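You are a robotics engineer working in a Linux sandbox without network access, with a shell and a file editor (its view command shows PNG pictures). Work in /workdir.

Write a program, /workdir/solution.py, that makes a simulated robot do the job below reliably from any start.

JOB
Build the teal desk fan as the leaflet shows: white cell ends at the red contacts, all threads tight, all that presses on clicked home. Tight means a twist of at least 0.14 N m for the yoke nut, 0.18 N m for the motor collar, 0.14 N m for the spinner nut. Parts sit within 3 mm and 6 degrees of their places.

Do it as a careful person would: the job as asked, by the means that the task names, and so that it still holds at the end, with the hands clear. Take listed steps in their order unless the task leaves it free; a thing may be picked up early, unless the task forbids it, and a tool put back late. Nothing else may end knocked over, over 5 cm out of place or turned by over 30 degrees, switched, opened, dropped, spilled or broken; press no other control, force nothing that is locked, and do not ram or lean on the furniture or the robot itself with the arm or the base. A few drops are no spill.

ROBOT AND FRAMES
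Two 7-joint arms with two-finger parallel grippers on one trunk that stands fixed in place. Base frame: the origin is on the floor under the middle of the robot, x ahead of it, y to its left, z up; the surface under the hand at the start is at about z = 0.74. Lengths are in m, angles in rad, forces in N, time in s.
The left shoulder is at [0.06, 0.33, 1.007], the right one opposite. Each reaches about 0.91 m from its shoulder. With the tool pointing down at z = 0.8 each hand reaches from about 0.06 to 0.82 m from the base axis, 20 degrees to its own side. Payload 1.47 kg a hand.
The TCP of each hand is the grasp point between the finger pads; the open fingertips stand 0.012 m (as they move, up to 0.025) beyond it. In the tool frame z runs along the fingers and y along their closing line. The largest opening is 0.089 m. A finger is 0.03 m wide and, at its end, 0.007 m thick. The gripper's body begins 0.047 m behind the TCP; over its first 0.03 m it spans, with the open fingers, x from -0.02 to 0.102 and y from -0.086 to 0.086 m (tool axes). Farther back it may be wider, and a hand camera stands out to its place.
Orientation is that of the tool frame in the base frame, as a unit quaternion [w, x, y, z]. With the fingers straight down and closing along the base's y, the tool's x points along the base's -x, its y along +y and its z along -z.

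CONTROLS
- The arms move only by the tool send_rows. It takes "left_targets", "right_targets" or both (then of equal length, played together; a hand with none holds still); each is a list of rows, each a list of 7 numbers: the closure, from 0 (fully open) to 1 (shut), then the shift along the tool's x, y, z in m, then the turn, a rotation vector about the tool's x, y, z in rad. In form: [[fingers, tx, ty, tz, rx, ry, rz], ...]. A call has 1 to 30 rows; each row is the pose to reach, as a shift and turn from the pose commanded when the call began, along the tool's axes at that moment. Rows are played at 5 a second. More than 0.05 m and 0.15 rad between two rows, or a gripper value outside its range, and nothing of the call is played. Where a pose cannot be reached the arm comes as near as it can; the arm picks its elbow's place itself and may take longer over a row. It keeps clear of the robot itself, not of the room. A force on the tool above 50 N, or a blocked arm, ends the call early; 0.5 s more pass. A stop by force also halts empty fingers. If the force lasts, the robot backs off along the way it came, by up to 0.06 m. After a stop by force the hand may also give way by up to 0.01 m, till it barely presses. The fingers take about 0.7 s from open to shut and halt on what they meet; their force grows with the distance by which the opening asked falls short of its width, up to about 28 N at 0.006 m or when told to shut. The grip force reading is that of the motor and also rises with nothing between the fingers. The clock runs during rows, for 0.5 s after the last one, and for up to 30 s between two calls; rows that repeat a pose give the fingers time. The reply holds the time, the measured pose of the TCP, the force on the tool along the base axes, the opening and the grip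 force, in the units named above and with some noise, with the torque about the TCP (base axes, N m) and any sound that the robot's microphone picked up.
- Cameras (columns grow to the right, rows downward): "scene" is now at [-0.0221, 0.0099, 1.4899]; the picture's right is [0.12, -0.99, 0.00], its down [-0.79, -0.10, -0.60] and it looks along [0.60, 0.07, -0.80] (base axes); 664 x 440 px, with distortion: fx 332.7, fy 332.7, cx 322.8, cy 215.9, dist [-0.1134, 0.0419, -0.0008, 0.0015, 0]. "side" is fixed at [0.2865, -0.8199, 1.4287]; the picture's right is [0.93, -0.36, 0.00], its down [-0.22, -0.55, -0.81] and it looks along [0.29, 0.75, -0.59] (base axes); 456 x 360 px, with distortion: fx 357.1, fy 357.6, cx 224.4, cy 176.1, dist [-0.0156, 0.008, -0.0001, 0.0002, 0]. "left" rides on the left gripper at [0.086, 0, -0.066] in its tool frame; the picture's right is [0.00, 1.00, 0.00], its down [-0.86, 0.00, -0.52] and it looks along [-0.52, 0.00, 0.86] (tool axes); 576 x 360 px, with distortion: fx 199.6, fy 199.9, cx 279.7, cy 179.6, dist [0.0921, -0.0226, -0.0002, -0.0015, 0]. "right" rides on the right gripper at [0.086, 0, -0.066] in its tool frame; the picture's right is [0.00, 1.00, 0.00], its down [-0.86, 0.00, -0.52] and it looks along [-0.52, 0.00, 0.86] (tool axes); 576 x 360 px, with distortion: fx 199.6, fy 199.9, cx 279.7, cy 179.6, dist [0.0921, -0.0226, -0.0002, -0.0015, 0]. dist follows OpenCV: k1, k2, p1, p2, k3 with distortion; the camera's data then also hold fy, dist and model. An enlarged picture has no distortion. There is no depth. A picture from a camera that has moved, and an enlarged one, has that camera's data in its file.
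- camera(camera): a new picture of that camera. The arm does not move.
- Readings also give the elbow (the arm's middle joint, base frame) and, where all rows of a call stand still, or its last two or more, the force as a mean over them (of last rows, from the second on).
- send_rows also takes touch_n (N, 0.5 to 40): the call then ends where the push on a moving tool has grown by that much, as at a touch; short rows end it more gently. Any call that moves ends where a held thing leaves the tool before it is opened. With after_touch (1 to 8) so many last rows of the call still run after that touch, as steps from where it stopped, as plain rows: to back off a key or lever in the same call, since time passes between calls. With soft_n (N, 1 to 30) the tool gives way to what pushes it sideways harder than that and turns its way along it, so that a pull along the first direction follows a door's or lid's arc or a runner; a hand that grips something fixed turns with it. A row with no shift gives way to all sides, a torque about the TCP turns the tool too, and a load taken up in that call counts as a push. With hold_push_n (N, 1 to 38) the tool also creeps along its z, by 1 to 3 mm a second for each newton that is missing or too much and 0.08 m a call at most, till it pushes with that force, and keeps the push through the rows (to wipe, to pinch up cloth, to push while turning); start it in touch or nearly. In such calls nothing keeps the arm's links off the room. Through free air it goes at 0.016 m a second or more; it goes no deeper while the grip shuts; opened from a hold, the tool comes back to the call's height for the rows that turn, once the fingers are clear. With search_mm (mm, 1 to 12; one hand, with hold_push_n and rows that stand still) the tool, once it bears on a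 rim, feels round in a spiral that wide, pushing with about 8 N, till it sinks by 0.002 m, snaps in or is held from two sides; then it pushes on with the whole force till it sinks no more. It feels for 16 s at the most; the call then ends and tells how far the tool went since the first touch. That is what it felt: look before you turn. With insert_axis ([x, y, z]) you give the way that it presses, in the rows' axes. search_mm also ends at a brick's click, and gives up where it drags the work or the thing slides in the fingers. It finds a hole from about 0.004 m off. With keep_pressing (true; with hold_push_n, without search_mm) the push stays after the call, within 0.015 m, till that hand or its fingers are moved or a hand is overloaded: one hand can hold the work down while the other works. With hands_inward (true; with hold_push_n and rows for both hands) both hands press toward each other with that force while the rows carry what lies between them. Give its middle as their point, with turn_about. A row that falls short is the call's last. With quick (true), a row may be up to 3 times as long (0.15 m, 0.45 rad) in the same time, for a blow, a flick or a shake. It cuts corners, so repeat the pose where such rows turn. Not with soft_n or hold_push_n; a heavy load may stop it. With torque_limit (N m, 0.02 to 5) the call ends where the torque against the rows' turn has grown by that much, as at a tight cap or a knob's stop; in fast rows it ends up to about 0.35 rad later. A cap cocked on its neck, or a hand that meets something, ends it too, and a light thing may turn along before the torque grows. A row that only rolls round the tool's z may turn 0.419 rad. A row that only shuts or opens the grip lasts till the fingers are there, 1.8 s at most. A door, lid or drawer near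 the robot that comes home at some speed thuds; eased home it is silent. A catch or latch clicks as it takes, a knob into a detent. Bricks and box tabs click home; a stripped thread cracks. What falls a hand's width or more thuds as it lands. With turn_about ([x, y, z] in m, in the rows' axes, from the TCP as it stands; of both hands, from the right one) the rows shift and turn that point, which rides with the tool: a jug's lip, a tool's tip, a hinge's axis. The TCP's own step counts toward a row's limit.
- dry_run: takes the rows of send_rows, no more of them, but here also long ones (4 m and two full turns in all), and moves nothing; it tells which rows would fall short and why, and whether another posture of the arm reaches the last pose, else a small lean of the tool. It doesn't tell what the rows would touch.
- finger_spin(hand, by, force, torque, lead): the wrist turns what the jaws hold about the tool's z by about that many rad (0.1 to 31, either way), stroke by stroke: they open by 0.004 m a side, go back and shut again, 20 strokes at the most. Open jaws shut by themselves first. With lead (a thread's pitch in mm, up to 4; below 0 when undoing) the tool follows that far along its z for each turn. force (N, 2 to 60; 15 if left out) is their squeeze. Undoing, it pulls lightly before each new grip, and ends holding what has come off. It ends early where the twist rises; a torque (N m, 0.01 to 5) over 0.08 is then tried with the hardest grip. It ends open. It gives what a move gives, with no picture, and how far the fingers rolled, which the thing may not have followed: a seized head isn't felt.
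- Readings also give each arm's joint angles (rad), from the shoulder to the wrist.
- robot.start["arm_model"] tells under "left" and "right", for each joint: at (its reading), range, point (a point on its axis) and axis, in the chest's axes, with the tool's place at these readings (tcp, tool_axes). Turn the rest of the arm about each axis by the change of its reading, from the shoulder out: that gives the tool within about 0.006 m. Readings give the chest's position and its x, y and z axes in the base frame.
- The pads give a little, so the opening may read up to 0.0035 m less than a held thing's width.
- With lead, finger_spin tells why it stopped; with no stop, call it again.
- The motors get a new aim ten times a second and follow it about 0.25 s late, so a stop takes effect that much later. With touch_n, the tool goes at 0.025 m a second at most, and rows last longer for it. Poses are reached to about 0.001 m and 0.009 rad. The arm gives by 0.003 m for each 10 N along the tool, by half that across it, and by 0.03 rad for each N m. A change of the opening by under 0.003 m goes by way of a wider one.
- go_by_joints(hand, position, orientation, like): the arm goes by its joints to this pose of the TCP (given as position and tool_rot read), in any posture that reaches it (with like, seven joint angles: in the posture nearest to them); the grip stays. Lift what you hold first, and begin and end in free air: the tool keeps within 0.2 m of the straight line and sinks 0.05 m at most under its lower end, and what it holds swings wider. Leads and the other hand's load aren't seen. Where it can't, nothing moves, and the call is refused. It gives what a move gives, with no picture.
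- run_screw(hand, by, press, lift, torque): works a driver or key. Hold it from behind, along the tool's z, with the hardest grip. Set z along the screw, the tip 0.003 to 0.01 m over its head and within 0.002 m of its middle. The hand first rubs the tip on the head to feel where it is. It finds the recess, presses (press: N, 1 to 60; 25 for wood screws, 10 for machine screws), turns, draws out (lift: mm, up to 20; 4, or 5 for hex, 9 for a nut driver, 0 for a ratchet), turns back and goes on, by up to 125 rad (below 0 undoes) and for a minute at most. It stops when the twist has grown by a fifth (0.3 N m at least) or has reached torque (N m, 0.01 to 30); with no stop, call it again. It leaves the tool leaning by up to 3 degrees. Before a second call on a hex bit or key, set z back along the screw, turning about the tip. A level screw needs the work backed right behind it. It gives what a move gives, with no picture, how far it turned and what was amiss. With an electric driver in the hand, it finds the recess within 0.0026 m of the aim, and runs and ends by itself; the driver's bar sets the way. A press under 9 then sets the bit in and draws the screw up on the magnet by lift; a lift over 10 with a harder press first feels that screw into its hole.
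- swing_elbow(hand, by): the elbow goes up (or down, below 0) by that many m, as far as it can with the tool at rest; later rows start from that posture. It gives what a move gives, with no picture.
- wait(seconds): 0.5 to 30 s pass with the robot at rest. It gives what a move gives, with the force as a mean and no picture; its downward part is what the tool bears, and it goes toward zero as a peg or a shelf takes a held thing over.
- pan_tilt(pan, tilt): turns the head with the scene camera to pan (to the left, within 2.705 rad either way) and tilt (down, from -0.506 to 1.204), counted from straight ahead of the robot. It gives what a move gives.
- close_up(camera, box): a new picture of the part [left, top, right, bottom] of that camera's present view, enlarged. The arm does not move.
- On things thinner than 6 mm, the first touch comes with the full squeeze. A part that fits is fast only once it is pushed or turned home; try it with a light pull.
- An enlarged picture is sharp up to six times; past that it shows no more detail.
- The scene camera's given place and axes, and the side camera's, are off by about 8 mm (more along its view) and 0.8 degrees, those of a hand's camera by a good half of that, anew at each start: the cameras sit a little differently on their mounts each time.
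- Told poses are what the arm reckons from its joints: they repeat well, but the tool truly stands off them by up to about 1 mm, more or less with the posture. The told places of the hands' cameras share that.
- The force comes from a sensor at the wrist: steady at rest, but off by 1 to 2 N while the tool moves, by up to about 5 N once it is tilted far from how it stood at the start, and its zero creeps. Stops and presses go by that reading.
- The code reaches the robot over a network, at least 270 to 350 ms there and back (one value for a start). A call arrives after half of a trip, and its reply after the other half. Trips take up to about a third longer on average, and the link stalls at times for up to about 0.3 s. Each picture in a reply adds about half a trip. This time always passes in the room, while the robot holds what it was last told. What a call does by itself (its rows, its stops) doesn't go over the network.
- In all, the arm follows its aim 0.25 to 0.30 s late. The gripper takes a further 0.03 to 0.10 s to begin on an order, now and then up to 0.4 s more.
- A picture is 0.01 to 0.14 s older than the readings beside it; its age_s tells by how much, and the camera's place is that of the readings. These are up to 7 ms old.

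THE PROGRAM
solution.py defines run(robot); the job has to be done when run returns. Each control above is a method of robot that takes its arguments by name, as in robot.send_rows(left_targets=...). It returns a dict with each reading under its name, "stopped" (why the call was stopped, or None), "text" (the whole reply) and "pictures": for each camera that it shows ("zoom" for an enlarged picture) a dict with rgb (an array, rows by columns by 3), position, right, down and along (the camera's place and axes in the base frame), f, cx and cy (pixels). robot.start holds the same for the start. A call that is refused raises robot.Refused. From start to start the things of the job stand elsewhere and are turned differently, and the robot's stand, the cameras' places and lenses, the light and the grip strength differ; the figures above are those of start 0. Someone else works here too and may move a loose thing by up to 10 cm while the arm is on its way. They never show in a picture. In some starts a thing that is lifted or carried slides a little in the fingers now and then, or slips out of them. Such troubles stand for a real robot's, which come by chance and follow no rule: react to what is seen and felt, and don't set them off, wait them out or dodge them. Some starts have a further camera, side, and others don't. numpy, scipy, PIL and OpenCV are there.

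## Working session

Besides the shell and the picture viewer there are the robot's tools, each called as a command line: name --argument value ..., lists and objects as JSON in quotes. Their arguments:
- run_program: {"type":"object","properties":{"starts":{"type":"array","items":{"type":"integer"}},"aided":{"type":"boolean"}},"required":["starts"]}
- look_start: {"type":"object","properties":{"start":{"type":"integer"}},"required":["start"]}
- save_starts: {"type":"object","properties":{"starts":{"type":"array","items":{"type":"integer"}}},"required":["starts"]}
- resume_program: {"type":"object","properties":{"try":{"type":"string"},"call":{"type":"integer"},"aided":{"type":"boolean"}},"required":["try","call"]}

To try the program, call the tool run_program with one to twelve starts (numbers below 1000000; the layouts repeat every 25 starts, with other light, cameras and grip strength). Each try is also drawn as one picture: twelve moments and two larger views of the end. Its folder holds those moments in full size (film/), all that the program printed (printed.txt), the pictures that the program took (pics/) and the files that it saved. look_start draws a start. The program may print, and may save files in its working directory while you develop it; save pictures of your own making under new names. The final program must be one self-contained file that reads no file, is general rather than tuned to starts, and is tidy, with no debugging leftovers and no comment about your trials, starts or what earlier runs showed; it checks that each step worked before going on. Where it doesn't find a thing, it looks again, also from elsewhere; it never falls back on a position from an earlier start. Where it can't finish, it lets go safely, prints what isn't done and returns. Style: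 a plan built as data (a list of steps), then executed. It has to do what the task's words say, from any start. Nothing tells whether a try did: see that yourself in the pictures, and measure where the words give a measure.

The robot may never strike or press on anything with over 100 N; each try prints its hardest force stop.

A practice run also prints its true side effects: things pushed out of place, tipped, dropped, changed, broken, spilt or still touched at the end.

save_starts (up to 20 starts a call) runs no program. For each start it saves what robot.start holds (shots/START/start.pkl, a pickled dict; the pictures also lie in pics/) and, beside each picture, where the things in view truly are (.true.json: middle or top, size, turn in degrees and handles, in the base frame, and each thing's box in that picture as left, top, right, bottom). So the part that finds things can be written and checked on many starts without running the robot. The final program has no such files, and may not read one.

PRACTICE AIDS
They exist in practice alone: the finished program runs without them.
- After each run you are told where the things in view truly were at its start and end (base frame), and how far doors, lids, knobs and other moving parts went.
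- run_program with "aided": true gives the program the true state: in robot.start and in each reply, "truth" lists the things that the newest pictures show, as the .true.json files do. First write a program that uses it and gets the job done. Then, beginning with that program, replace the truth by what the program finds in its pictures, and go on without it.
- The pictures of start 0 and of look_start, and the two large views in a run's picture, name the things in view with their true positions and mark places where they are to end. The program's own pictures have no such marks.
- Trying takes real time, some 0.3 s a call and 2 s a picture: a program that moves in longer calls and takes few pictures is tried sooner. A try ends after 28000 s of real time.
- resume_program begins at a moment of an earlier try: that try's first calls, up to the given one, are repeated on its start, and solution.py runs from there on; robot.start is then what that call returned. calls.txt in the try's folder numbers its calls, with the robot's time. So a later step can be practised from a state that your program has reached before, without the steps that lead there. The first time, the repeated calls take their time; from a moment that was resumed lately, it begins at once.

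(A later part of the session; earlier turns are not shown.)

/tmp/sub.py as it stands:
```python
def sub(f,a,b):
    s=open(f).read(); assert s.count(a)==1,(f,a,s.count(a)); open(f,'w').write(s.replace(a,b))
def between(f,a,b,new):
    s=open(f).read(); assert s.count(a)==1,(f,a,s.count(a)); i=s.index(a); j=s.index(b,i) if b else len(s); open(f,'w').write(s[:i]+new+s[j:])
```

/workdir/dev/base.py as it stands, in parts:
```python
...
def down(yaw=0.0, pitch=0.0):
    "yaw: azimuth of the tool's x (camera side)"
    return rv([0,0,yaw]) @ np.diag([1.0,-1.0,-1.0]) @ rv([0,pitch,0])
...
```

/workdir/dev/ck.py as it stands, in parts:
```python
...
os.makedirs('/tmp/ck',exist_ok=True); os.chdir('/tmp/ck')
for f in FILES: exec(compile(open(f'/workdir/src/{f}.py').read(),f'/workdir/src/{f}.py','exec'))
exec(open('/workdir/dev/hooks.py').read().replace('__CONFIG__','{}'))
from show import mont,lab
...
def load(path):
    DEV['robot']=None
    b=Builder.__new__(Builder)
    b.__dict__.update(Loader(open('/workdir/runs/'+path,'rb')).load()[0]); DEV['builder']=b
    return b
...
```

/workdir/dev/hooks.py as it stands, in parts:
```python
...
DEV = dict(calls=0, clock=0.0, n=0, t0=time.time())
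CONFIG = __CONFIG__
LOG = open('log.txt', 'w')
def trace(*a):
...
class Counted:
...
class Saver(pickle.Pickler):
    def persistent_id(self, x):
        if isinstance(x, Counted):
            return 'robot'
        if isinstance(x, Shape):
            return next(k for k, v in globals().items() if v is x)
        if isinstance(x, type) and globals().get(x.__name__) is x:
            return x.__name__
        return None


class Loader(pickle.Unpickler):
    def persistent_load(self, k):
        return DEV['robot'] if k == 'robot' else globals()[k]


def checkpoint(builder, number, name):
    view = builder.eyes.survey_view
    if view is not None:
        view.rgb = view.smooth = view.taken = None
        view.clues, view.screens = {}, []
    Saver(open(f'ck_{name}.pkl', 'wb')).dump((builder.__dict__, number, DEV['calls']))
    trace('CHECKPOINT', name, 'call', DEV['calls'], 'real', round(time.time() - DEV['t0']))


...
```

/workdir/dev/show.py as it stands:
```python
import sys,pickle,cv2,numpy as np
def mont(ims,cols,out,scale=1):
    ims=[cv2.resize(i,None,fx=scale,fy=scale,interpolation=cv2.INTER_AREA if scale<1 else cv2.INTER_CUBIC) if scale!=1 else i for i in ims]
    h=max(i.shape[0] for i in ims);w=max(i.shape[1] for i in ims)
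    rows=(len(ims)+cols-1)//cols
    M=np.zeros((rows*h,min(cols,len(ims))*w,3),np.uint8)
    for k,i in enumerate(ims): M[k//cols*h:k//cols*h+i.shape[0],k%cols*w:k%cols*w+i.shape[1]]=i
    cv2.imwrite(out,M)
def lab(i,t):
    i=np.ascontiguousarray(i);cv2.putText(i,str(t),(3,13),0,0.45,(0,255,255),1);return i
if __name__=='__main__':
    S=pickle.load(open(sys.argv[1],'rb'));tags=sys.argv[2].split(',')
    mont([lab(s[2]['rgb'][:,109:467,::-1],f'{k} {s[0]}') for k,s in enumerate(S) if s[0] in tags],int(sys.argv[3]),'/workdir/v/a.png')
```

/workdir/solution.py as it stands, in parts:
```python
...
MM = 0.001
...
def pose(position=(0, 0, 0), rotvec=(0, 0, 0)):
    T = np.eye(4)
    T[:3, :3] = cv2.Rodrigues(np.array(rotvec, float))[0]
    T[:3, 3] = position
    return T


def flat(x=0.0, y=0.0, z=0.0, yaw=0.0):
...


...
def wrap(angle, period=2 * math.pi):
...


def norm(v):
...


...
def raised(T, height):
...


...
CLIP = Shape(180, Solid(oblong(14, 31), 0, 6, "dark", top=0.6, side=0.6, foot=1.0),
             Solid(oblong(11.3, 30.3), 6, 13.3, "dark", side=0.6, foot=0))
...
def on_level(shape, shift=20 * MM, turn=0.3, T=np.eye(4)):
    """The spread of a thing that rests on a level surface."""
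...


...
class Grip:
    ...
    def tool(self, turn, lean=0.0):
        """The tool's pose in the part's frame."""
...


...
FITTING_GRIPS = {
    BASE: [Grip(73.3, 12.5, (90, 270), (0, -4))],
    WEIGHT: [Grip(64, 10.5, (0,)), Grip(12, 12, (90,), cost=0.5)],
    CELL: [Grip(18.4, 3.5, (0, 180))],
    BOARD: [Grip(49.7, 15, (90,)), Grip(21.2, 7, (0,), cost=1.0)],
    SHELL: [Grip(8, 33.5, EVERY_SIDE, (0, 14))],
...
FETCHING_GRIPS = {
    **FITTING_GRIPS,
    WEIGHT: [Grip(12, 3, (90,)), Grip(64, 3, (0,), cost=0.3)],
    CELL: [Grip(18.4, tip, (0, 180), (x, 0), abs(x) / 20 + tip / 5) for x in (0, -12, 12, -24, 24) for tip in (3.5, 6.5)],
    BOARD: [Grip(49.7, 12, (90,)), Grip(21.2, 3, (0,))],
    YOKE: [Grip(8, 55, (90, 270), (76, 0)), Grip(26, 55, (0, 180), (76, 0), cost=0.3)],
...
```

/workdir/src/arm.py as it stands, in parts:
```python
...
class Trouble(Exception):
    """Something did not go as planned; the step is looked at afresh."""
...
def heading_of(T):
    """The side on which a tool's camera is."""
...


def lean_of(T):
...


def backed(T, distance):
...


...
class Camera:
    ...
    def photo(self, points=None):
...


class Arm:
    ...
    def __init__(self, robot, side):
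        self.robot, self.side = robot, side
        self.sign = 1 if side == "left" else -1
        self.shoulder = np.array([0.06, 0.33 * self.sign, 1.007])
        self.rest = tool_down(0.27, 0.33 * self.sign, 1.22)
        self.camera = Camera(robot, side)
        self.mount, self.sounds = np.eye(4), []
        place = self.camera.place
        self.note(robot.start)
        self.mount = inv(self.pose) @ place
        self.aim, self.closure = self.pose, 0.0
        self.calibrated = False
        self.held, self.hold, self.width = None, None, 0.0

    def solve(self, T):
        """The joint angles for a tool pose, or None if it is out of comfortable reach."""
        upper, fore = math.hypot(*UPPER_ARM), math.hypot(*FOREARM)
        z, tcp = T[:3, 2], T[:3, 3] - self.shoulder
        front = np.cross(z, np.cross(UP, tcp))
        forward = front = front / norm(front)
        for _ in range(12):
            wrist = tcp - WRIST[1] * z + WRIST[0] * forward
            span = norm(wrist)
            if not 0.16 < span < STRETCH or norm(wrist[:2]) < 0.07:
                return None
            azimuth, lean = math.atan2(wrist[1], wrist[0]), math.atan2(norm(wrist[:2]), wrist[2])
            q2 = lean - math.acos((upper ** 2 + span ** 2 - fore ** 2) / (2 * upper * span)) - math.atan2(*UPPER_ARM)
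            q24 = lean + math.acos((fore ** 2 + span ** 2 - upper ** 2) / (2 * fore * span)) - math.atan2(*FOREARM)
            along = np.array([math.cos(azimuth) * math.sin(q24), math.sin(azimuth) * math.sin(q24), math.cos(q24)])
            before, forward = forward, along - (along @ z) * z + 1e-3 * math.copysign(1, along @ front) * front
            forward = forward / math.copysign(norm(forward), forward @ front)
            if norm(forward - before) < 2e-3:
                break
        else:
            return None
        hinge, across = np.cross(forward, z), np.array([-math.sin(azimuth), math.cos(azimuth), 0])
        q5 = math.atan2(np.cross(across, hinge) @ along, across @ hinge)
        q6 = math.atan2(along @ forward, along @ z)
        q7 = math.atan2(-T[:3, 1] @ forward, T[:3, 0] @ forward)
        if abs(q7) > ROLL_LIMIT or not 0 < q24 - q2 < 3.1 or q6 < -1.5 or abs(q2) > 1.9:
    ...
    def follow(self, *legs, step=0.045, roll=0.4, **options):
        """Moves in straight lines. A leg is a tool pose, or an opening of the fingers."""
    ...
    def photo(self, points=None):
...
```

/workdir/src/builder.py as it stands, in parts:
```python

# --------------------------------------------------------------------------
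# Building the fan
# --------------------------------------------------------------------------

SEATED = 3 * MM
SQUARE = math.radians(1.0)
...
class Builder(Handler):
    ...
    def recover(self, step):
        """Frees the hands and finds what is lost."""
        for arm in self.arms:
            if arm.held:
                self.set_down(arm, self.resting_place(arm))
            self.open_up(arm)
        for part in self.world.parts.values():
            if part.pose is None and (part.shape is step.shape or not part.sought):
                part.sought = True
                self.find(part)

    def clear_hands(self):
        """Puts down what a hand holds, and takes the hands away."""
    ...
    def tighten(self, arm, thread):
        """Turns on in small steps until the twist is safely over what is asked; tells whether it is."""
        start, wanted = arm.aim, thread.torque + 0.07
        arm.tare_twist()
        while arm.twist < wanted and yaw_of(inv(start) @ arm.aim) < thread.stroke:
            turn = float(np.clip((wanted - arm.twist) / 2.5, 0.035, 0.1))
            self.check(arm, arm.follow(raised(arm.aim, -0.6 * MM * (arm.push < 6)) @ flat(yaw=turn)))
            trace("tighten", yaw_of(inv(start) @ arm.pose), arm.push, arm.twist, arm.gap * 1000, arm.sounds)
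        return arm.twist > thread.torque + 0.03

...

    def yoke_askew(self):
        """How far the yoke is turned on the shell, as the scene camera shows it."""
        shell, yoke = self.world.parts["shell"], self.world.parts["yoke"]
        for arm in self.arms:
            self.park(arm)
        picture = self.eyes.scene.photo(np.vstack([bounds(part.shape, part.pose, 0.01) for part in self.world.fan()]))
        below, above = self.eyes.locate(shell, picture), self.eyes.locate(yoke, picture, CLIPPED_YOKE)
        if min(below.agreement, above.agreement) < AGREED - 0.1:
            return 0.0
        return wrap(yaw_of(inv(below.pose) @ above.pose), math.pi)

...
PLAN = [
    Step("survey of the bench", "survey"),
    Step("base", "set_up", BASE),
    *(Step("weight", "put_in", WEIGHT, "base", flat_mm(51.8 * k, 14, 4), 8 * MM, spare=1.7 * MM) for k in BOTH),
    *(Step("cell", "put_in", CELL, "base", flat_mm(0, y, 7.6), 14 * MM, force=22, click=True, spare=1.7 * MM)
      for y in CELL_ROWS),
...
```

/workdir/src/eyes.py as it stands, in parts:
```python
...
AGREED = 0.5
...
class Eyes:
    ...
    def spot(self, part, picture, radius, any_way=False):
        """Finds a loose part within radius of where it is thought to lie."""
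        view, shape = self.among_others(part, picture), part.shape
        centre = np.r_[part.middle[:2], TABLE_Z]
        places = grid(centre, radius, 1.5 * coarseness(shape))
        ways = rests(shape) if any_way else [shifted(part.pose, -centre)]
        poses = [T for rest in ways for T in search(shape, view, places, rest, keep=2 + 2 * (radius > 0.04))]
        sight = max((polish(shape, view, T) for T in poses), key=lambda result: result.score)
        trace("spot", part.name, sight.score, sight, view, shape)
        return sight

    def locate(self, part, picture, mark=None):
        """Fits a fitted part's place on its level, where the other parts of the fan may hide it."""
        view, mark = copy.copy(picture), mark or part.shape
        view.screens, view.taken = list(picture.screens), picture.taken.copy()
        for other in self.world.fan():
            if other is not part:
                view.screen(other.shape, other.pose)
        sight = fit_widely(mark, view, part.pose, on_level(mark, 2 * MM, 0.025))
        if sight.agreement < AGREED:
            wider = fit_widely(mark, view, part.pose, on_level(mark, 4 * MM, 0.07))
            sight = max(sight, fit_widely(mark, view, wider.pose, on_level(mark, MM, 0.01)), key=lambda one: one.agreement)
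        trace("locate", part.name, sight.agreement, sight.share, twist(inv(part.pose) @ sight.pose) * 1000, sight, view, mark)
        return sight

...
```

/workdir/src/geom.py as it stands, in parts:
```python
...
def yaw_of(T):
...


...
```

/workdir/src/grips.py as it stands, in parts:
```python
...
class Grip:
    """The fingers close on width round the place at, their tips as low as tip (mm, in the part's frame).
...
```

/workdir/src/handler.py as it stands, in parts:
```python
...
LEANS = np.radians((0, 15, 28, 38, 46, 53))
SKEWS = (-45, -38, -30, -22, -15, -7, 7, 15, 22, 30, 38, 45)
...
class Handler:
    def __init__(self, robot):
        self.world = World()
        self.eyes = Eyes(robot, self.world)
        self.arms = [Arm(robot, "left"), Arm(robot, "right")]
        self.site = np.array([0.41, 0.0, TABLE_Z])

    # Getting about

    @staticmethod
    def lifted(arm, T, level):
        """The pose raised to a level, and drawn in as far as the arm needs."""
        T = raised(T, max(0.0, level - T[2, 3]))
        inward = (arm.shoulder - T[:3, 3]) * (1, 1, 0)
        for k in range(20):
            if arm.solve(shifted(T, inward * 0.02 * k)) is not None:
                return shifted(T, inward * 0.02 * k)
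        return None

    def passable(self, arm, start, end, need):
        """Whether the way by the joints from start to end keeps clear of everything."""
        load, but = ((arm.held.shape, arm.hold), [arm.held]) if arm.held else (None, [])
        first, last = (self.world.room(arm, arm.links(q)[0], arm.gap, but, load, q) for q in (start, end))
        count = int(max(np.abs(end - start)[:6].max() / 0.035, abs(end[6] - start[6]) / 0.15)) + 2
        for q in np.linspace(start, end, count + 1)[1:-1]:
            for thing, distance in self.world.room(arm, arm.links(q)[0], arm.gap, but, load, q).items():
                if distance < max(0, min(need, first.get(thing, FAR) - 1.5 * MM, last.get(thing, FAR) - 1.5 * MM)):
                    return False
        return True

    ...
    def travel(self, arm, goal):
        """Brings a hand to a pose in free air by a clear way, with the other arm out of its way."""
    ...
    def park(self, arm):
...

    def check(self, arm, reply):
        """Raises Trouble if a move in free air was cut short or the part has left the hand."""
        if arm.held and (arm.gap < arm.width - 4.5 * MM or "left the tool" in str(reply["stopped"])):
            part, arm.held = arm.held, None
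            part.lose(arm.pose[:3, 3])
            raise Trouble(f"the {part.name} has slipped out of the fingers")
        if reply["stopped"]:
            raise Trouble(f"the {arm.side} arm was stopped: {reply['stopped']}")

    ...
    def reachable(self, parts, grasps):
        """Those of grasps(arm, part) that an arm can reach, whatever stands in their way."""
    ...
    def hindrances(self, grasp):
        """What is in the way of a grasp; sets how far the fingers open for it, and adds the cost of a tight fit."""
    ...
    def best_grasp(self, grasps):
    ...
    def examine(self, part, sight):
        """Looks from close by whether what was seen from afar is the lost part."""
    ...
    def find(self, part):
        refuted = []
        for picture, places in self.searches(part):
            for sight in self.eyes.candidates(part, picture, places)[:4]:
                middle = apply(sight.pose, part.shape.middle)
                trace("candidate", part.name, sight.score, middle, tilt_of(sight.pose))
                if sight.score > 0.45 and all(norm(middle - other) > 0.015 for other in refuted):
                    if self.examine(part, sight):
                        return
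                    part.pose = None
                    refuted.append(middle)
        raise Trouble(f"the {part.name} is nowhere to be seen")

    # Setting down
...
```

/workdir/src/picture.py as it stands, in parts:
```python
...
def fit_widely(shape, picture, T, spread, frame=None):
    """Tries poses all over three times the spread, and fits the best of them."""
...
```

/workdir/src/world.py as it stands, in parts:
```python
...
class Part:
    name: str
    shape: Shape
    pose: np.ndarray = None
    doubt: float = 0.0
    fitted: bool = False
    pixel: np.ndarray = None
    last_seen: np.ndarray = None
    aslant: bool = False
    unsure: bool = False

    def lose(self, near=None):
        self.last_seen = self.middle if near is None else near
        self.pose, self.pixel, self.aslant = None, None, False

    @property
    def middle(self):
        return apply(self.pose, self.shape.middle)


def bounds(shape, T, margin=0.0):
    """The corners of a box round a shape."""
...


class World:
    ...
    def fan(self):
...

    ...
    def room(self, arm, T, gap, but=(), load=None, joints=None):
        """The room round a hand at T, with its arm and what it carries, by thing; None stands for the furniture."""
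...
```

```bash
cd /workdir/src; PYTHONPATH=../dev python - <<'EOF'
from sub import *
sub('arm.py','''        self.held, self.hold, self.width = None, None, 0.0

''','''        self.held, self.hold, self.width = None, None, 0.0
        self.free_force, self.free_torque = self.force, self.torque

    def tare(self):
        """Notes what the wrist reads in free air, and starts to listen afresh."""
        self.free_force, self.free_torque, self.sounds = self.force, self.torque, []

    @property
    def push(self):
        """How hard the tool presses down."""
        return self.force[2] - self.free_force[2]

    @property
    def twist(self):
        """How hard the tool twists clockwise, seen from above."""
        return self.torque[2] - self.free_torque[2]

    @property
    def clicked(self):
        return self.sounds[-1:] == ["snap"]

    @property
    def eased(self):
        """The aim that takes the push off the tool."""
        return raised(self.aim, (self.pose - self.aim)[2, 3])

''')
sub('handler.py','''    def check(self, arm, reply):
        """Raises Trouble if a move in free air was cut short or the part has left the hand."""
        if arm.held and (arm.gap < arm.width - 4.5 * MM or "left the tool" in str(reply["stopped"])):
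            part, arm.held = arm.held, None
            part.lose(arm.pose[:3, 3])
            raise Trouble(f"the {part.name} has slipped out of the fingers")
        if reply["stopped"]:
''','''    @staticmethod
    def check_hold(arm, reply):
        """Raises Trouble if the part has left the hand."""
        if arm.held and (arm.gap < arm.width - 4.5 * MM or "left the tool" in str(reply["stopped"])):
            part, arm.held = arm.held, None
            part.lose(arm.pose[:3, 3])
            raise Trouble(f"the {part.name} has slipped out of the fingers")

    def check(self, arm, reply):
        """Raises Trouble if the part has left the hand or a move was cut short."""
        self.check_hold(arm, reply)
        if reply["stopped"]:
''')
sub('handler.py','''                    if self.examine(part, sight):
                        return
                    part.pose = None
                    refuted.append(middle)
        raise Trouble(f"the {part.name} is nowhere to be seen")
''','''                    if self.examine(part, sight):
                        return True
                    part.pose = None
                    refuted.append(middle)
        return False
''')
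sub('world.py','''    unsure: bool = False

''','''    unsure: bool = False
    sought: bool = False

''')
sub('world.py','''        self.pose, self.pixel, self.aslant = None, None, False
''','''        self.pose = self.pixel = None
        self.fitted = self.aslant = self.sought = False
''')
sub('builder.py','''            if part.pose is None and (part.shape is step.shape or not part.sought):
                part.sought = True
                self.find(part)
''','''            if part.pose is None and (part.shape is step.shape or not part.sought):
                part.sought = all(arm.calibrated for arm in self.arms)
                if not self.find(part) and part.shape is step.shape:
                    raise Trouble(f"the {part.name} is nowhere to be seen")
''')
sub('builder.py','''        arm.tare_twist()
''','')
sub('builder.py','''            self.check(arm, arm.follow(raised(arm.aim, -0.6 * MM * (arm.push < 6)) @ flat(yaw=turn)))
''','''            self.check(arm, arm.follow(*[raised(arm.aim, -0.6 * MM * (arm.push < 6)) @ flat(yaw=turn)] * 3))
''')
between('builder.py','    def yoke_askew(self):','''

# --------------------------------------------------------------------------
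# The plan''','''    def yoke_askew(self, clips):
        """How far the yoke is turned on the shell, as the scene camera shows it by its clips."""
        for arm in self.arms:
            self.park(arm)
        picture = self.eyes.scene.photo(np.vstack([bounds(part.shape, part.pose, 0.01) for part in self.world.fan()]))
        shell, first, second = sights = [self.eyes.locate(part, picture) for part in (self.world.parts["shell"], *clips)]
        if min(sight.agreement for sight in sights) < AGREED - 0.15:
            return 0.0
        x, y = (inv(shell.pose) @ (first.pose - second.pose))[:2, 3]
        return wrap(math.atan2(y, x), math.pi)

    def square_up(self, step):
        """Tightening turns the yoke in its play. The fingers, shutting round a clip, bring it back."""
        yoke, clips = self.world.parts["yoke"].pose, [part for part in self.world.fan() if part.shape is CLIP]
        for _ in range(3):
            askew = self.yoke_askew(clips)
            trace("askew", math.degrees(askew))
            if abs(askew) < SQUARE:
                break
            grasps = self.reachable(clips, functools.partial(named_grasps, grips=FITTING_GRIPS[CLIP]))
            outer = [grasp for grasp in grasps if norm((grasp.tool - yoke)[:2, 3]) > norm((grasp.part.pose - yoke)[:2, 3])]
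            grasp = min(outer, key=lambda grasp: grasp.cost)
            arm, clip, gap = grasp.arm, grasp.part, grasp.width + 18 * MM
            self.travel(arm, grasp.lookout)
            sight = self.eyes.locate(clip, arm.photo(bounds(CLIP, clip.pose, 0.02)))
            if sight.agreement < AGREED:
                raise Trouble(f"the {clip.name} is not where it was")
            square = yoke @ flat(yaw=-askew) @ inv(yoke) @ sight.pose
            tool, clip.pose = square @ inv(clip.pose) @ grasp.tool, square
            self.check(arm, arm.follow(gap, backed(tool, grasp.depth + 8 * MM)))
            if not arm.follow(tool, touch_n=5)["stopped"]:
                arm.follow(grasp.width - 3 * MM, tool, tool)
                trace("squared", arm.gap * 1000, arm.force, arm.sounds)
            self.check(arm, arm.follow(gap, backed(tool, grasp.depth + 0.025)))
        self.done.add(step)
''')
sub('eyes.py','''    def locate(self, part, picture, mark=None):
        """Fits a fitted part's place on its level, where the other parts of the fan may hide it."""
        view, mark = copy.copy(picture), mark or part.shape
''','''    def locate(self, part, picture):
        """Fits a fitted part's place on its level, where the other parts of the fan may hide it."""
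        view, shape = copy.copy(picture), part.shape
''')
between('eyes.py','        sight = fit_widely(mark, view, part.pose, on_level(mark, 2 * MM, 0.025))','        return sight','''        sight = fit_widely(shape, view, part.pose, on_level(shape, 2 * MM, 0.025))
        if sight.agreement < AGREED:
            wider = fit_widely(shape, view, part.pose, on_level(shape, 4 * MM, 0.07))
            sight = max(sight, fit_widely(shape, view, wider.pose, on_level(shape, MM, 0.01)), key=lambda one: one.agreement)
        if sight.doubt[5] > 0.008:
            sight.pose[:3, :3] = part.pose[:3, :3]
        trace("locate", part.name, sight.agreement, sight.share, twist(inv(part.pose) @ sight.pose) * 1000, sight.doubt[5] * 1000, sight, view, shape)
''')
EOF
cd ../dev; cat > /tmp/edit_hooks.py <<'EOF'
from sub import *
between('hooks.py','def checkpoint(builder, number, name):',None,'''def checkpoint(builder, number):
    view = builder.eyes.survey_view
    if view is not None:
        view.rgb = view.smooth = view.taken = None
        view.clues, view.screens = {}, []
    Saver(open(f'ck_{number}.pkl', 'wb')).dump((builder.__dict__, number, DEV['calls']))
    trace('CHECKPOINT', number, 'call', DEV['calls'], 'real', round(time.time() - DEV['t0']))


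_init, _carry_out, _clear = Builder.__init__, Builder.carry_out, Builder.clear_hands


def dev_init(builder, robot):
    _init(builder, robot)
    DEV['builder'], DEV['first'] = builder, 0
    if CONFIG.get('resume'):
        state, DEV['first'], DEV['calls'] = Loader(open(CONFIG['resume'], 'rb')).load()
        builder.__dict__.update(state)


def dev_carry_out(builder, step):
    number = PLAN.index(step)
    if number < DEV['first']:
        return True
    checkpoint(builder, number)
    if number >= CONFIG.get('until', 99):
        return False
    trace('=== STEP', number, step.title)
    return _carry_out(builder, step)


Builder.__init__, Builder.carry_out = dev_init, dev_carry_out
_run = run


def run(robot):
    DEV['robot'] = Counted(robot)
    if CONFIG.get('resume'):
        DEV['robot'].start = pickle.load(open('/workdir/shots/0/start.pkl', 'rb'))
    try:
        _run(DEV['robot'])
    except Exception:
        print(traceback.format_exc()[-1200:])
    checkpoint(DEV['builder'], 99)
    print('calls', DEV['calls'], 'real', round(time.time() - DEV['t0']), 'cpu', round(time.process_time()))
''')
sub('hooks.py','''        if isinstance(x, Shape):
            return next(k for k, v in globals().items() if v is x)
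''','''        if isinstance(x, Shape):
            return next(k for k, v in globals().items() if v is x)
        if isinstance(x, Step):
            return str(PLAN.index(x))
''')
sub('hooks.py',"return DEV['robot'] if k == 'robot' else globals()[k]","return DEV['robot'] if k == 'robot' else PLAN[int(k)] if k.isdigit() else globals()[k]")
EOF
PYTHONPATH=. python /tmp/edit_hooks.py
cat > build.py <<'EOF'
import sys,re,ast
# build.py [resume=path] [until=N] [extra=file] | final
FILES=('geom','shape','parts','picture','detect','arm','world','eyes','grips','handler','builder')
src=''.join(open(f'/workdir/src/{f}.py').read() for f in FILES)
if sys.argv[1:]==['final']:
    lines=src.split('\n'); drop=set()
    for node in ast.walk(ast.parse(src)):
        if isinstance(node,ast.Expr) and isinstance(node.value,ast.Call) and getattr(node.value.func,'id','')=='trace':
            drop|=set(range(node.lineno-1,node.end_lineno))
    src='\n'.join(l for i,l in enumerate(lines) if i not in drop)
    src=re.sub(r'\n{4,}','\n\n\n',src)
    assert 'trace' not in src and 'CONFIG' not in src
else:
    cfg={k:(int(v) if v.isdigit() else v) for k,v in (a.split('=') for a in sys.argv[1:])}
    if 'resume' in cfg: cfg['resume']='/workdir/runs/'+cfg['resume']
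    src+=open('/workdir/dev/hooks.py').read().replace('__CONFIG__',repr(cfg))
    if 'extra' in cfg: src+=open('/workdir/dev/'+cfg['extra']).read()
compile(src,'solution.py','exec')
open('/workdir/solution.py','w').write(src)
EOF
python build.py final && wc -l ../solution.py && python build.py
cat > /tmp/t1.py <<'EOF'
exec(open('/workdir/dev/ck.py').read())
import time
for path,name in (('014_start5/ck_13.pkl','clip2'),('014_start7/ck_17.pkl','spinner'),('014_start2/ck_1.pkl','weight1'),('014_start2/ck_1.pkl','weight2')):
    b=load(path)
    part=b.world.parts[name]
    if part.fitted: part=b.world.parts['clip1']
    print(path,part.name,part.middle, b.world.leaflet.pose[:3,3], b.world.leaflet.doubt)
    for doubt in (0.015,0.003):
        b.world.leaflet.doubt=doubt
        for skews in ((0,),(0,*SKEWS) if part.shape.period else (0,-7,7)):
            t=time.time()
            g=b.best_grasp(b.reachable([part],functools.partial(named_grasps,grips=FETCHING_GRIPS[part.shape],leans=LEANS,skews=skews)))
            print('  ',doubt,len(skews),g and (g.arm.side,round(g.cost,2),round(math.degrees(lean_of(g.tool))),g.width,g.gap,g.slack),round(time.time()-t,1))
EOF
python /tmp/t1.py
```

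```text
2237 ../solution.py
014_start5/ck_13.pkl clip2 [ 0.91 -0.34  0.75] [ 0.81 -0.04  0.74] 0.015
   0.015 1 None 0.0
   0.015 13 None 0.2
   0.003 1 None 0.0
   0.003 13 None 0.2
014_start7/ck_17.pkl spinner [ 0.91 -0.31  0.75] [ 0.83 -0.01  0.74] 0.015
   0.015 1 None 0.0
   0.015 3 None 0.0
   0.003 1 None 0.0
   0.003 3 None 0.0
014_start2/ck_1.pkl weight1 [ 0.91 -0.27  0.75] [0.85 0.11 0.74] 0.015
   0.015 1 None 0.0
   0.015 13 None 0.0
   0.003 1 None 0.0
   0.003 13 None 0.0
014_start2/ck_1.pkl weight2 [ 0.82 -0.23  0.75] [0.85 0.11 0.74] 0.015
   0.015 1 None 0.1
   0.015 13 None 1.9
   0.003 1 None 0.1
   0.003 13 None 1.9
```

```bash
cd /workdir/dev; cat > /tmp/t1.py <<'EOF'
exec(open('/workdir/dev/ck.py').read())
np.set_printoptions(precision=3)
import time,collections
for path,name in (('014_start5/ck_13.pkl','clip2'),('014_start7/ck_17.pkl','spinner'),('014_start2/ck_1.pkl','weight1'),('014_start2/ck_1.pkl','weight2')):
    b=load(path)
    part=b.world.parts[name]
    if part.fitted: part=b.world.parts['clip1']
    print(path,part.name,part.middle,part.doubt, math.degrees(yaw_of(part.pose)), b.world.leaflet.pose[:3,3], b.world.bench[:3,3],[a.calibrated for a in b.arms])
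    b.world.leaflet.doubt=0.003
    gs=list(b.reachable([part],functools.partial(named_grasps,grips=FETCHING_GRIPS[part.shape],leans=LEANS,skews=(0,*SKEWS) if part.shape.period else (0,-7,7))))
    print(len(gs),collections.Counter(tuple(sorted(t.name if t else 'room' for t in b.hindrances(g))) for g in gs))
    for g in gs[:3]:
        print(round(math.degrees(lean_of(g.tool))),round(math.degrees(heading_of(g.tool))),{(t.name if t else None):round(d*1000,1) for t,d in b.world.room(g.arm,g.tool,g.gap).items()})
EOF
python /tmp/t1.py
```

```text
014_start5/ck_13.pkl clip2 [ 0.906 -0.343  0.747] 0.005701023004527019 126.86070795907173 [ 0.814 -0.04   0.74 ] [ 0.607 -0.027  0.74 ] [True, True]
5 Counter({('leaflet',): 5})
38 -8 {'leaflet': np.float64(-9.8), 'clip2': np.float64(3.2), None: np.float64(6.3)}
38 -1 {'leaflet': np.float64(-11.3), 'clip2': np.float64(1.7), None: np.float64(5.8)}
38 7 {'leaflet': np.float64(-4.6), 'clip2': np.float64(0.5), None: np.float64(5.3)}
014_start7/ck_17.pkl spinner [ 0.91  -0.313  0.746] 0.0034880583150393046 0.0 [ 0.826 -0.008  0.74 ] [ 0.615 -0.025  0.74 ] [True, True]
1 Counter({('leaflet',): 1})
38 0 {'leaflet': np.float64(-7.3), 'spinner': np.float64(-1.1), None: np.float64(4.6)}
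014_start2/ck_1.pkl weight1 [ 0.906 -0.269  0.75 ] 0.01106198976249056 149.7423264079822 [0.847 0.109 0.74 ] [0.608 0.058 0.74 ] [True, True]
0 Counter()
014_start2/ck_1.pkl weight2 [ 0.816 -0.231  0.75 ] 0.009306406280239023 2.2297645322644426 [0.847 0.109 0.74 ] [0.608 0.058 0.74 ] [True, True]
47 Counter({('yoke',): 35, ('weight2', 'yoke'): 12})
28 47 {'leaflet': np.float64(59.4), 'yoke': np.float64(-16.2), 'weight1': np.float64(33.2), 'weight2': np.float64(-11.1), None: np.float64(6.8)}
28 54 {'leaflet': np.float64(57.7), 'yoke': np.float64(-12.8), 'weight1': np.float64(30.9), 'weight2': np.float64(-9.7), None: np.float64(6.2)}
28 62 {'leaflet': np.float64(56.3), 'yoke': np.float64(-9.6), 'weight1': np.float64(29.0), 'weight2': np.float64(-9.3), None: np.float64(5.7)}
```

```bash
cd /workdir/dev; cat > /tmp/t2.py <<'EOF'
exec(open('/workdir/dev/ck.py').read())
np.set_printoptions(precision=3)
b=load('014_start2/ck_1.pkl'); arm=b.arms[1]
for head in (0,10,20,30):
  for lean in (15,28,33,38,42,46,53,60):
    ok=[r for r in np.arange(0.6,0.92,0.002) if arm.solve(flat(0.06+r,-0.33,0.74)@Grip(12,3).tool(head,math.radians(lean))) is not None]
    q=arm.solve(flat(0.06+max(ok),-0.33,0.74)@Grip(12,3).tool(head,math.radians(lean)))
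    print(head,lean,round(max(ok),3),len(ok),q)
import json,glob
for s in (2,5,7):
    for f in sorted(glob.glob(f'/workdir/shots/{s}/**/*scene*.true.json',recursive=True)):
        d=json.load(open(f))
        L=d if isinstance(d,list) else d.get('things',d)
        print(s,[(t['name'],t.get('middle',t.get('top'))) for t in L if (t.get('middle') or t.get('top'))[0]>0.8])
EOF
python /tmp/t2.py; grep -E "TROUBLE|cannot" ../runs/014_start{2,5,7}/log.txt | head -20
```

```text
0 15 0.776 89 [0.    1.215 0.    0.778 0.    0.886 0.   ]
0 28 0.822 112 [0.    1.274 0.    0.771 0.    0.607 0.   ]
0 33 0.836 119 [0.    1.296 0.    0.78  0.    0.49  0.   ]
0 38 0.85 126 [0.    1.33  0.    0.77  0.    0.378 0.   ]
0 42 0.858 130 [0.    1.343 0.    0.791 0.    0.274 0.   ]
0 46 0.866 134 [0.    1.372 0.    0.786 0.    0.181 0.   ]
0 53 0.876 139 [0.    1.428 0.    0.772 0.    0.017 0.   ]
0 60 0.878 140 [ 0.     1.469  0.     0.791  0.    -0.166  0.   ]
10 15 0.774 88 [-0.012  1.206  0.     0.794  0.062  0.885 -0.22 ]
10 28 0.82 66 [-0.016  1.27   0.     0.775  0.153  0.621 -0.293]
10 33 0.834 41 [-0.015  1.293  0.     0.778  0.21   0.512 -0.343]
10 38 0.846 45 [-0.01   1.311  0.     0.793  0.296  0.398 -0.42 ]
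10 42 0.854 55 [-0.003  1.326  0.     0.804  0.398  0.309 -0.513]
10 46 0.736 69 [-0.173  0.944  0.     1.572 -1.045 -0.287  0.78 ]
10 53 0.796 99 [-0.167  1.147  0.     1.262 -1.037 -0.316  0.804]
10 60 0.836 119 [-0.161  1.339  0.     0.988 -0.964 -0.354  0.76 ]
20 15 0.772 87 [-0.024  1.212  0.     0.779  0.12   0.91  -0.435]
20 28 0.814 72 [-0.034  1.258  0.     0.786  0.29   0.66  -0.573]
20 33 0.826 48 [-0.033  1.268  0.     0.806  0.392  0.56  -0.662]
20 38 0.838 41 [-0.03   1.289  0.     0.808  0.522  0.473 -0.777]
20 42 0.844 52 [-0.023  1.289  0.     0.834  0.671  0.401 -0.914]
20 46 0.72 61 [-0.243  1.014  0.     1.346 -1.73  -0.419  1.308]
20 53 0.772 87 [-0.242  1.205  0.     1.071 -1.634 -0.462  1.258]
20 60 0.804 103 [-0.244  1.365  0.     0.877 -1.456 -0.509  1.114]
30 15 0.766 84 [-0.035  1.199  0.     0.797  0.172  0.929 -0.647]
30 28 0.804 92 [-0.053  1.238  0.     0.806  0.399  0.719 -0.829]
30 33 0.816 83 [-0.057  1.255  0.     0.808  0.517  0.647 -0.929]
30 38 0.826 78 [-0.058  1.265  0.     0.821  0.663  0.581 -1.056]
30 42 0.834 81 [-0.059  1.281  0.     0.815  0.792  0.543 -1.17 ]
30 46 0.838 82 [-0.058  1.277  0.     0.841  0.953  0.506 -1.318]
30 53 0.738 70 [-0.294  1.211  0.     1.066 -1.745 -0.633  1.216]
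30 60 0.768 85 [-0.3    1.391  0.     0.814 -1.655 -0.691  1.185]
../runs/014_start2/log.txt:[21 59s] TROUBLE the board is not where it was seen 
../runs/014_start2/log.txt:[128 218s] TROUBLE the weight2 does not go home 
../runs/014_start2/log.txt:[161 261s] TROUBLE the weight2 does not go home 
../runs/014_start2/log.txt:[194 304s] TROUBLE the weight2 does not go home 
../runs/014_start2/log.txt:[227 346s] TROUBLE the weight2 does not go home 
../runs/014_start2/log.txt:[260 390s] TROUBLE the weight2 does not go home 
../runs/014_start5/log.txt:[82 155s] TROUBLE the weight2 does not go home 
../runs/014_start5/log.txt:[252 389s] TROUBLE the shell does not go home 
../runs/014_start5/log.txt:[503 806s] TROUBLE the clip2 cannot be reached 
../runs/014_start5/log.txt:[503 806s] TROUBLE the clip2 cannot be reached 
../runs/014_start5/log.txt:[503 806s] TROUBLE the clip2 cannot be reached 
../runs/014_start5/log.txt:[503 806s] TROUBLE the clip2 cannot be reached 
../runs/014_start5/log.txt:[503 806s] TROUBLE the clip2 cannot be reached 
../runs/014_start7/log.txt:[83 162s] TROUBLE the weight1 does not go home 
../runs/014_start7/log.txt:[591 1009s] TROUBLE the spinner cannot be reached 
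../runs/014_start7/log.txt:[591 1009s] TROUBLE the spinner cannot be reached 
../runs/014_start7/log.txt:[591 1009s] TROUBLE the spinner cannot be reached 
../runs/014_start7/log.txt:[591 1009s] TROUBLE the spinner cannot be reached 
../runs/014_start7/log.txt:[591 1009s] TROUBLE the spinner cannot be reached Traceback (most recent call last):
  File "/tmp/t2.py", line 14, in <module>
    print(s,[(t['name'],t.get('middle',t.get('top'))) for t in L if (t.get('middle') or t.get('top'))[0]>0.8])
                                                                    ~~~~~~~~~~~~~~~~~~~~~~~~~~~~~~~~~^^^
TypeError: 'NoneType' object is not subscriptable
```

```bash
cd /workdir; cat dev/lay.py | head -40; python - <<'EOF'
import json,glob
for s in (2,5,7):
    for f in sorted(glob.glob(f'/workdir/shots/{s}/**/*scene*.true.json',recursive=True)):
        d=json.load(open(f))
        L=d if isinstance(d,list) else d.get('things',d)
        print(s,len(L))
        for t in L:
            p=t.get('middle') or t.get('top') or [0]
            if p[0]>0.8 or p==[0]: print('   ',t)
EOF
```

```text
import json,glob,pickle,cv2,numpy as np
def things(s):
    seen={}
    for f in glob.glob(f'/workdir/shots/{s}/pics/*.true.json'):
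        for t in json.load(open(f))['things']:
            seen[(t['name'],tuple(t['centre']))]=t
    return list(seen.values())
def proj(c,P):
    d=P-c['position']; X=d@c['right'];Y=d@c['down'];Z=d@c['along']
    x=X/Z;y=Y/Z
    if 'dist' in c:
        k1,k2,p1,p2,k3=c['dist'];r=x*x+y*y;g=1+k1*r+k2*r*r
        x,y=x*g+2*p1*x*y+p2*(r+2*x*x),y*g+p1*(r+2*y*y)+2*p2*x*y
    return c['f']*x+c['cx'],c.get('fy',c['f'])*y+c['cy']
if __name__=='__main__':
  T=[]
  for s in range(25):
    d=pickle.load(open(f'/workdir/shots/{s}/start.pkl','rb'))
    c=d['pictures']['scene']
    k=270
    xs=1.05-np.arange(int(0.95*k))/k; ys=0.75-np.arange(int(1.45*k))/k
    X,Y=np.meshgrid(xs,ys,indexing='ij')
    u,v=proj(c,np.stack([X,Y,0*X+0.74],-1))
    im=cv2.remap(c['rgb'][...,::-1].copy(),u.astype('f4'),v.astype('f4'),cv2.INTER_LINEAR)
    px=lambda x,y:(int((0.75-y)*k),int((1.05-x)*k))
    for sy in (0.33,-0.33): cv2.circle(im,px(0.06,sy),int(0.71*k),(0,255,255),1)
    for t in things(s):
        a=np.radians(t['yaw']);R=np.array([[np.cos(a),-np.sin(a)],[np.sin(a),np.cos(a)]])
        P=np.array([[1,1],[1,-1],[-1,-1],[-1,1]])*np.array(t['size'][:2])/2@R.T+t['centre'][:2]
        cv2.polylines(im,[np.array([px(*p) for p in P])],True,(0,0,255) if t['name']=='desk fan base' else (255,0,255),1)
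    cv2.putText(im,str(s),(3,14),0,0.5,(0,0,255),2)
    T.append(im)
    far=[(t['name'],t['centre'][:2],round(min(np.hypot(t['centre'][0]-0.06,t['centre'][1]-sy) for sy in (.33,-.33)),3)) for t in things(s)]
    print(s,[f for f in far if f[2]>0.70 or f[0]=='desk fan base'])
  T+= [0*T[0]]*3
  cv2.imwrite('/workdir/v/a.png',np.vstack([np.hstack(T[i*4:i*4+4]) for i in range(7)]))
2 16
    {'name': 'desk fan base', 'centre': [0.476, 0.121, 0.75], 'size': [0.138, 0.128, 0.021], 'yaw': 177.0, 'tilt': 0, 'foot_top_z': [0.74, 0.761], 'box': [249, 225, 295, 265]}
    {'name': 'steel weight', 'centre': [0.904, -0.269, 0.75], 'size': [0.012, 0.064, 0.02], 'yaw': -32.0, 'tilt': 0, 'foot_top_z': [0.74, 0.76]}
    {'name': 'steel weight', 'centre': [0.815, -0.231, 0.75], 'size': [0.012, 0.064, 0.02], 'yaw': 1.0, 'tilt': 0, 'foot_top_z': [0.74, 0.76]}
    {'name': 'fan yoke', 'centre': [0.776, -0.274, 0.795], 'size': [0.16, 0.026, 0.111], 'yaw': -90.0, 'tilt': 0, 'foot_top_z': [0.74, 0.851], 'box': [402, 146, 410, 174]}
    {'name': 'fan drum', 'centre': [0.748, 0.27, 0.766], 'size': [0.16, 0.13, 0.052], 'yaw': -89.0, 'tilt': 0, 'foot_top_z': [0.74, 0.792], 'box': [212, 162, 257, 197]}
    {'name': 'fan motor', 'centre': [0.62, -0.197, 0.767], 'size': [0.022, 0.028, 0.055], 'yaw': -104.0, 'tilt': 0, 'foot_top_z': [0.74, 0.795], 'box': [365, 194, 373, 207]}
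    {'name': 'desk fan impeller', 'centre': [0.506, 0.322, 0.749], 'size': [0.111, 0.114, 0.019], 'yaw': 32.0, 'tilt': 0, 'foot_top_z': [0.74, 0.759], 'box': [193, 223, 228, 255]}
    {'name': 'fan cell', 'centre': [0.601, -0.126, 0.749], 'size': [0.065, 0.018, 0.018], 'yaw': -89.0, 'tilt': 0, 'foot_top_z': [0.74, 0.758], 'box': [339, 204, 358, 211]}
    {'name': 'fan cell', 'centre': [0.518, -0.086, 0.755], 'size': [0.065, 0.018, 0.018], 'yaw': -92.0, 'tilt': 3, 'foot_top_z': [0.746, 0.765], 'box': [329, 224, 350, 230]}
    {'name': 'dial board', 'centre': [0.391, -0.004, 0.758], 'size': [0.076, 0.024, 0.036], 'yaw': 13.0, 'tilt': 0, 'foot_top_z': [0.74, 0.776], 'box': [308, 253, 323, 279]}
    {'name': 'base shell', 'centre': [0.712, 0.046, 0.765], 'size': [0.138, 0.128, 0.05], 'yaw': -107.0, 'tilt': 0, 'foot_top_z': [0.74, 0.789], 'box': [273, 169, 320, 204]}
    {'name': 'control knob', 'centre': [0.42, -0.074, 0.747], 'size': [0.02, 0.02, 0.014], 'yaw': 136.0, 'tilt': 0, 'foot_top_z': [0.74, 0.754], 'box': [334, 251, 341, 259]}
    {'name': 'control knob', 'centre': [0.547, -0.178, 0.747], 'size': [0.02, 0.02, 0.014], 'yaw': -168.0, 'tilt': 0, 'foot_top_z': [0.74, 0.754], 'box': [363, 217, 370, 224]}
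    {'name': 'yoke nut', 'centre': [0.593, 0.057, 0.748], 'size': [0.03, 0.03, 0.016], 'yaw': -106.0, 'tilt': 0, 'foot_top_z': [0.74, 0.756], 'box': [289, 208, 299, 217]}
    {'name': 'pivot clip', 'centre': [0.516, 0.021, 0.747], 'size': [0.013, 0.031, 0.014], 'yaw': 62.0, 'tilt': 0, 'foot_top_z': [0.74, 0.754], 'box': [301, 226, 309, 236]}
    {'name': 'pivot clip', 'centre': [0.492, -0.313, 0.747], 'size': [0.013, 0.031, 0.014], 'yaw': 8.0, 'tilt': 0, 'foot_top_z': [0.74, 0.754], 'box': [405, 228, 416, 235]}
5 16
    {'name': 'desk fan base', 'centre': [0.618, -0.059, 0.75], 'size': [0.138, 0.128, 0.021], 'yaw': -2.0, 'tilt': 0, 'foot_top_z': [0.74, 0.761], 'box': [319, 186, 363, 222]}
    {'name': 'steel weight', 'centre': [0.619, -0.203, 0.75], 'size': [0.012, 0.064, 0.02], 'yaw': 90.0, 'tilt': 0, 'foot_top_z': [0.74, 0.76], 'box': [384, 191, 392, 211]}
    {'name': 'steel weight', 'centre': [0.575, -0.291, 0.75], 'size': [0.012, 0.064, 0.02], 'yaw': 102.0, 'tilt': 0, 'foot_top_z': [0.74, 0.76], 'box': [413, 202, 426, 222]}
    {'name': 'fan yoke', 'centre': [0.739, -0.403, 0.795], 'size': [0.16, 0.026, 0.111], 'yaw': -76.0, 'tilt': 0, 'foot_top_z': [0.74, 0.851], 'box': [418, 146, 475, 183]}
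    {'name': 'fan drum', 'centre': [0.676, 0.119, 0.766], 'size': [0.16, 0.13, 0.052], 'yaw': 93.0, 'tilt': 0, 'foot_top_z': [0.74, 0.792], 'box': [257, 180, 309, 208]}
    {'name': 'fan motor', 'centre': [0.628, -0.336, 0.767], 'size': [0.022, 0.028, 0.055], 'yaw': 58.0, 'tilt': 0, 'foot_top_z': [0.74, 0.795], 'box': [425, 188, 435, 204]}
    {'name': 'desk fan impeller', 'centre': [0.585, 0.342, 0.749], 'size': [0.111, 0.114, 0.019], 'yaw': -28.0, 'tilt': 0, 'foot_top_z': [0.74, 0.759], 'box': [192, 200, 229, 229]}
    {'name': 'fan cell', 'centre': [0.541, -0.201, 0.755], 'size': [0.065, 0.018, 0.018], 'yaw': -95.0, 'tilt': 3, 'foot_top_z': [0.746, 0.765], 'box': [380, 217, 403, 224]}
    {'name': 'fan cell', 'centre': [0.379, -0.205, 0.749], 'size': [0.065, 0.018, 0.018], 'yaw': 56.0, 'tilt': 0, 'foot_top_z': [0.74, 0.758], 'box': [389, 262, 415, 280]}
    {'name': 'dial board', 'centre': [0.405, -0.335, 0.758], 'size': [0.076, 0.024, 0.036], 'yaw': 46.0, 'tilt': 0, 'foot_top_z': [0.74, 0.776], 'box': [432, 250, 461, 274]}
    {'name': 'base shell', 'centre': [0.466, 0.058, 0.765], 'size': [0.138, 0.128, 0.05], 'yaw': 90.0, 'tilt': 0, 'foot_top_z': [0.74, 0.789], 'box': [275, 223, 327, 267]}
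    {'name': 'control knob', 'centre': [0.782, -0.144, 0.747], 'size': [0.02, 0.02, 0.014], 'yaw': -5.0, 'tilt': 0, 'foot_top_z': [0.74, 0.754], 'box': [360, 163, 366, 170]}
    {'name': 'control knob', 'centre': [0.435, -0.161, 0.747], 'size': [0.02, 0.02, 0.014], 'yaw': 45.0, 'tilt': 0, 'foot_top_z': [0.74, 0.754], 'box': [378, 249, 386, 258]}
    {'name': 'yoke nut', 'centre': [0.393, -0.437, 0.748], 'size': [0.03, 0.03, 0.016], 'yaw': -154.0, 'tilt': 0, 'foot_top_z': [0.74, 0.756], 'box': [479, 256, 492, 269]}
    {'name': 'pivot clip', 'centre': [0.905, -0.342, 0.747], 'size': [0.013, 0.031, 0.014], 'yaw': -54.0, 'tilt': 0, 'foot_top_z': [0.74, 0.754]}
    {'name': 'pivot clip', 'centre': [0.468, -0.048, 0.747], 'size': [0.013, 0.031, 0.014], 'yaw': -68.0, 'tilt': 0, 'foot_top_z': [0.74, 0.754], 'box': [335, 238, 344, 251]}
7 16
    {'name': 'desk fan base', 'centre': [0.6, -0.01, 0.75], 'size': [0.138, 0.128, 0.021], 'yaw': -90.0, 'tilt': 0, 'foot_top_z': [0.74, 0.761], 'box': [316, 184, 366, 222]}
    {'name': 'steel weight', 'centre': [0.404, 0.012, 0.75], 'size': [0.012, 0.064, 0.02], 'yaw': 79.0, 'tilt': 0, 'foot_top_z': [0.74, 0.76], 'box': [325, 248, 336, 275]}
    {'name': 'steel weight', 'centre': [0.836, -0.326, 0.75], 'size': [0.012, 0.064, 0.02], 'yaw': -132.0, 'tilt': 0, 'foot_top_z': [0.74, 0.76], 'box': [434, 144, 449, 159]}
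    {'name': 'fan yoke', 'centre': [0.759, -0.341, 0.795], 'size': [0.16, 0.026, 0.111], 'yaw': -93.0, 'tilt': 0, 'foot_top_z': [0.74, 0.851], 'box': [423, 138, 482, 175]}
    {'name': 'fan drum', 'centre': [0.748, 0.143, 0.766], 'size': [0.16, 0.13, 0.052], 'yaw': -89.0, 'tilt': 0, 'foot_top_z': [0.74, 0.792], 'box': [275, 148, 320, 179]}
    {'name': 'fan motor', 'centre': [0.511, -0.289, 0.767], 'size': [0.022, 0.028, 0.055], 'yaw': -60.0, 'tilt': 0, 'foot_top_z': [0.74, 0.795], 'box': [439, 222, 451, 239]}
    {'name': 'desk fan impeller', 'centre': [0.401, 0.33, 0.749], 'size': [0.111, 0.114, 0.019], 'yaw': -22.0, 'tilt': 0, 'foot_top_z': [0.74, 0.759], 'box': [184, 236, 229, 274]}
    {'name': 'fan cell', 'centre': [0.616, -0.126, 0.749], 'size': [0.065, 0.018, 0.018], 'yaw': -141.0, 'tilt': 0, 'foot_top_z': [0.74, 0.758], 'box': [374, 190, 393, 209]}
    {'name': 'fan cell', 'centre': [0.623, -0.283, 0.749], 'size': [0.065, 0.018, 0.018], 'yaw': -87.0, 'tilt': 0, 'foot_top_z': [0.74, 0.758], 'box': [425, 197, 450, 204]}
    {'name': 'dial board', 'centre': [0.481, -0.065, 0.758], 'size': [0.076, 0.024, 0.036], 'yaw': -89.0, 'tilt': 0, 'foot_top_z': [0.74, 0.776], 'box': [347, 230, 376, 244]}
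    {'name': 'base shell', 'centre': [0.6, 0.171, 0.765], 'size': [0.138, 0.128, 0.05], 'yaw': 88.0, 'tilt': 0, 'foot_top_z': [0.74, 0.789], 'box': [250, 178, 305, 219]}
    {'name': 'control knob', 'centre': [0.707, -0.067, 0.747], 'size': [0.02, 0.02, 0.014], 'yaw': 46.0, 'tilt': 0, 'foot_top_z': [0.74, 0.754], 'box': [358, 171, 366, 179]}
    {'name': 'control knob', 'centre': [0.453, 0.131, 0.747], 'size': [0.02, 0.02, 0.014], 'yaw': 13.0, 'tilt': 0, 'foot_top_z': [0.74, 0.754], 'box': [282, 238, 290, 247]}
    {'name': 'yoke nut', 'centre': [0.4, -0.347, 0.748], 'size': [0.03, 0.03, 0.016], 'yaw': 115.0, 'tilt': 0, 'foot_top_z': [0.74, 0.756], 'box': [467, 264, 481, 277]}
    {'name': 'pivot clip', 'centre': [0.763, -0.069, 0.747], 'size': [0.013, 0.031, 0.014], 'yaw': -69.0, 'tilt': 0, 'foot_top_z': [0.74, 0.754], 'box': [359, 158, 366, 168]}
    {'name': 'pivot clip', 'centre': [0.613, -0.208, 0.747], 'size': [0.013, 0.031, 0.014], 'yaw': -10.0, 'tilt': 0, 'foot_top_z': [0.74, 0.754], 'box': [405, 198, 418, 207]}
```

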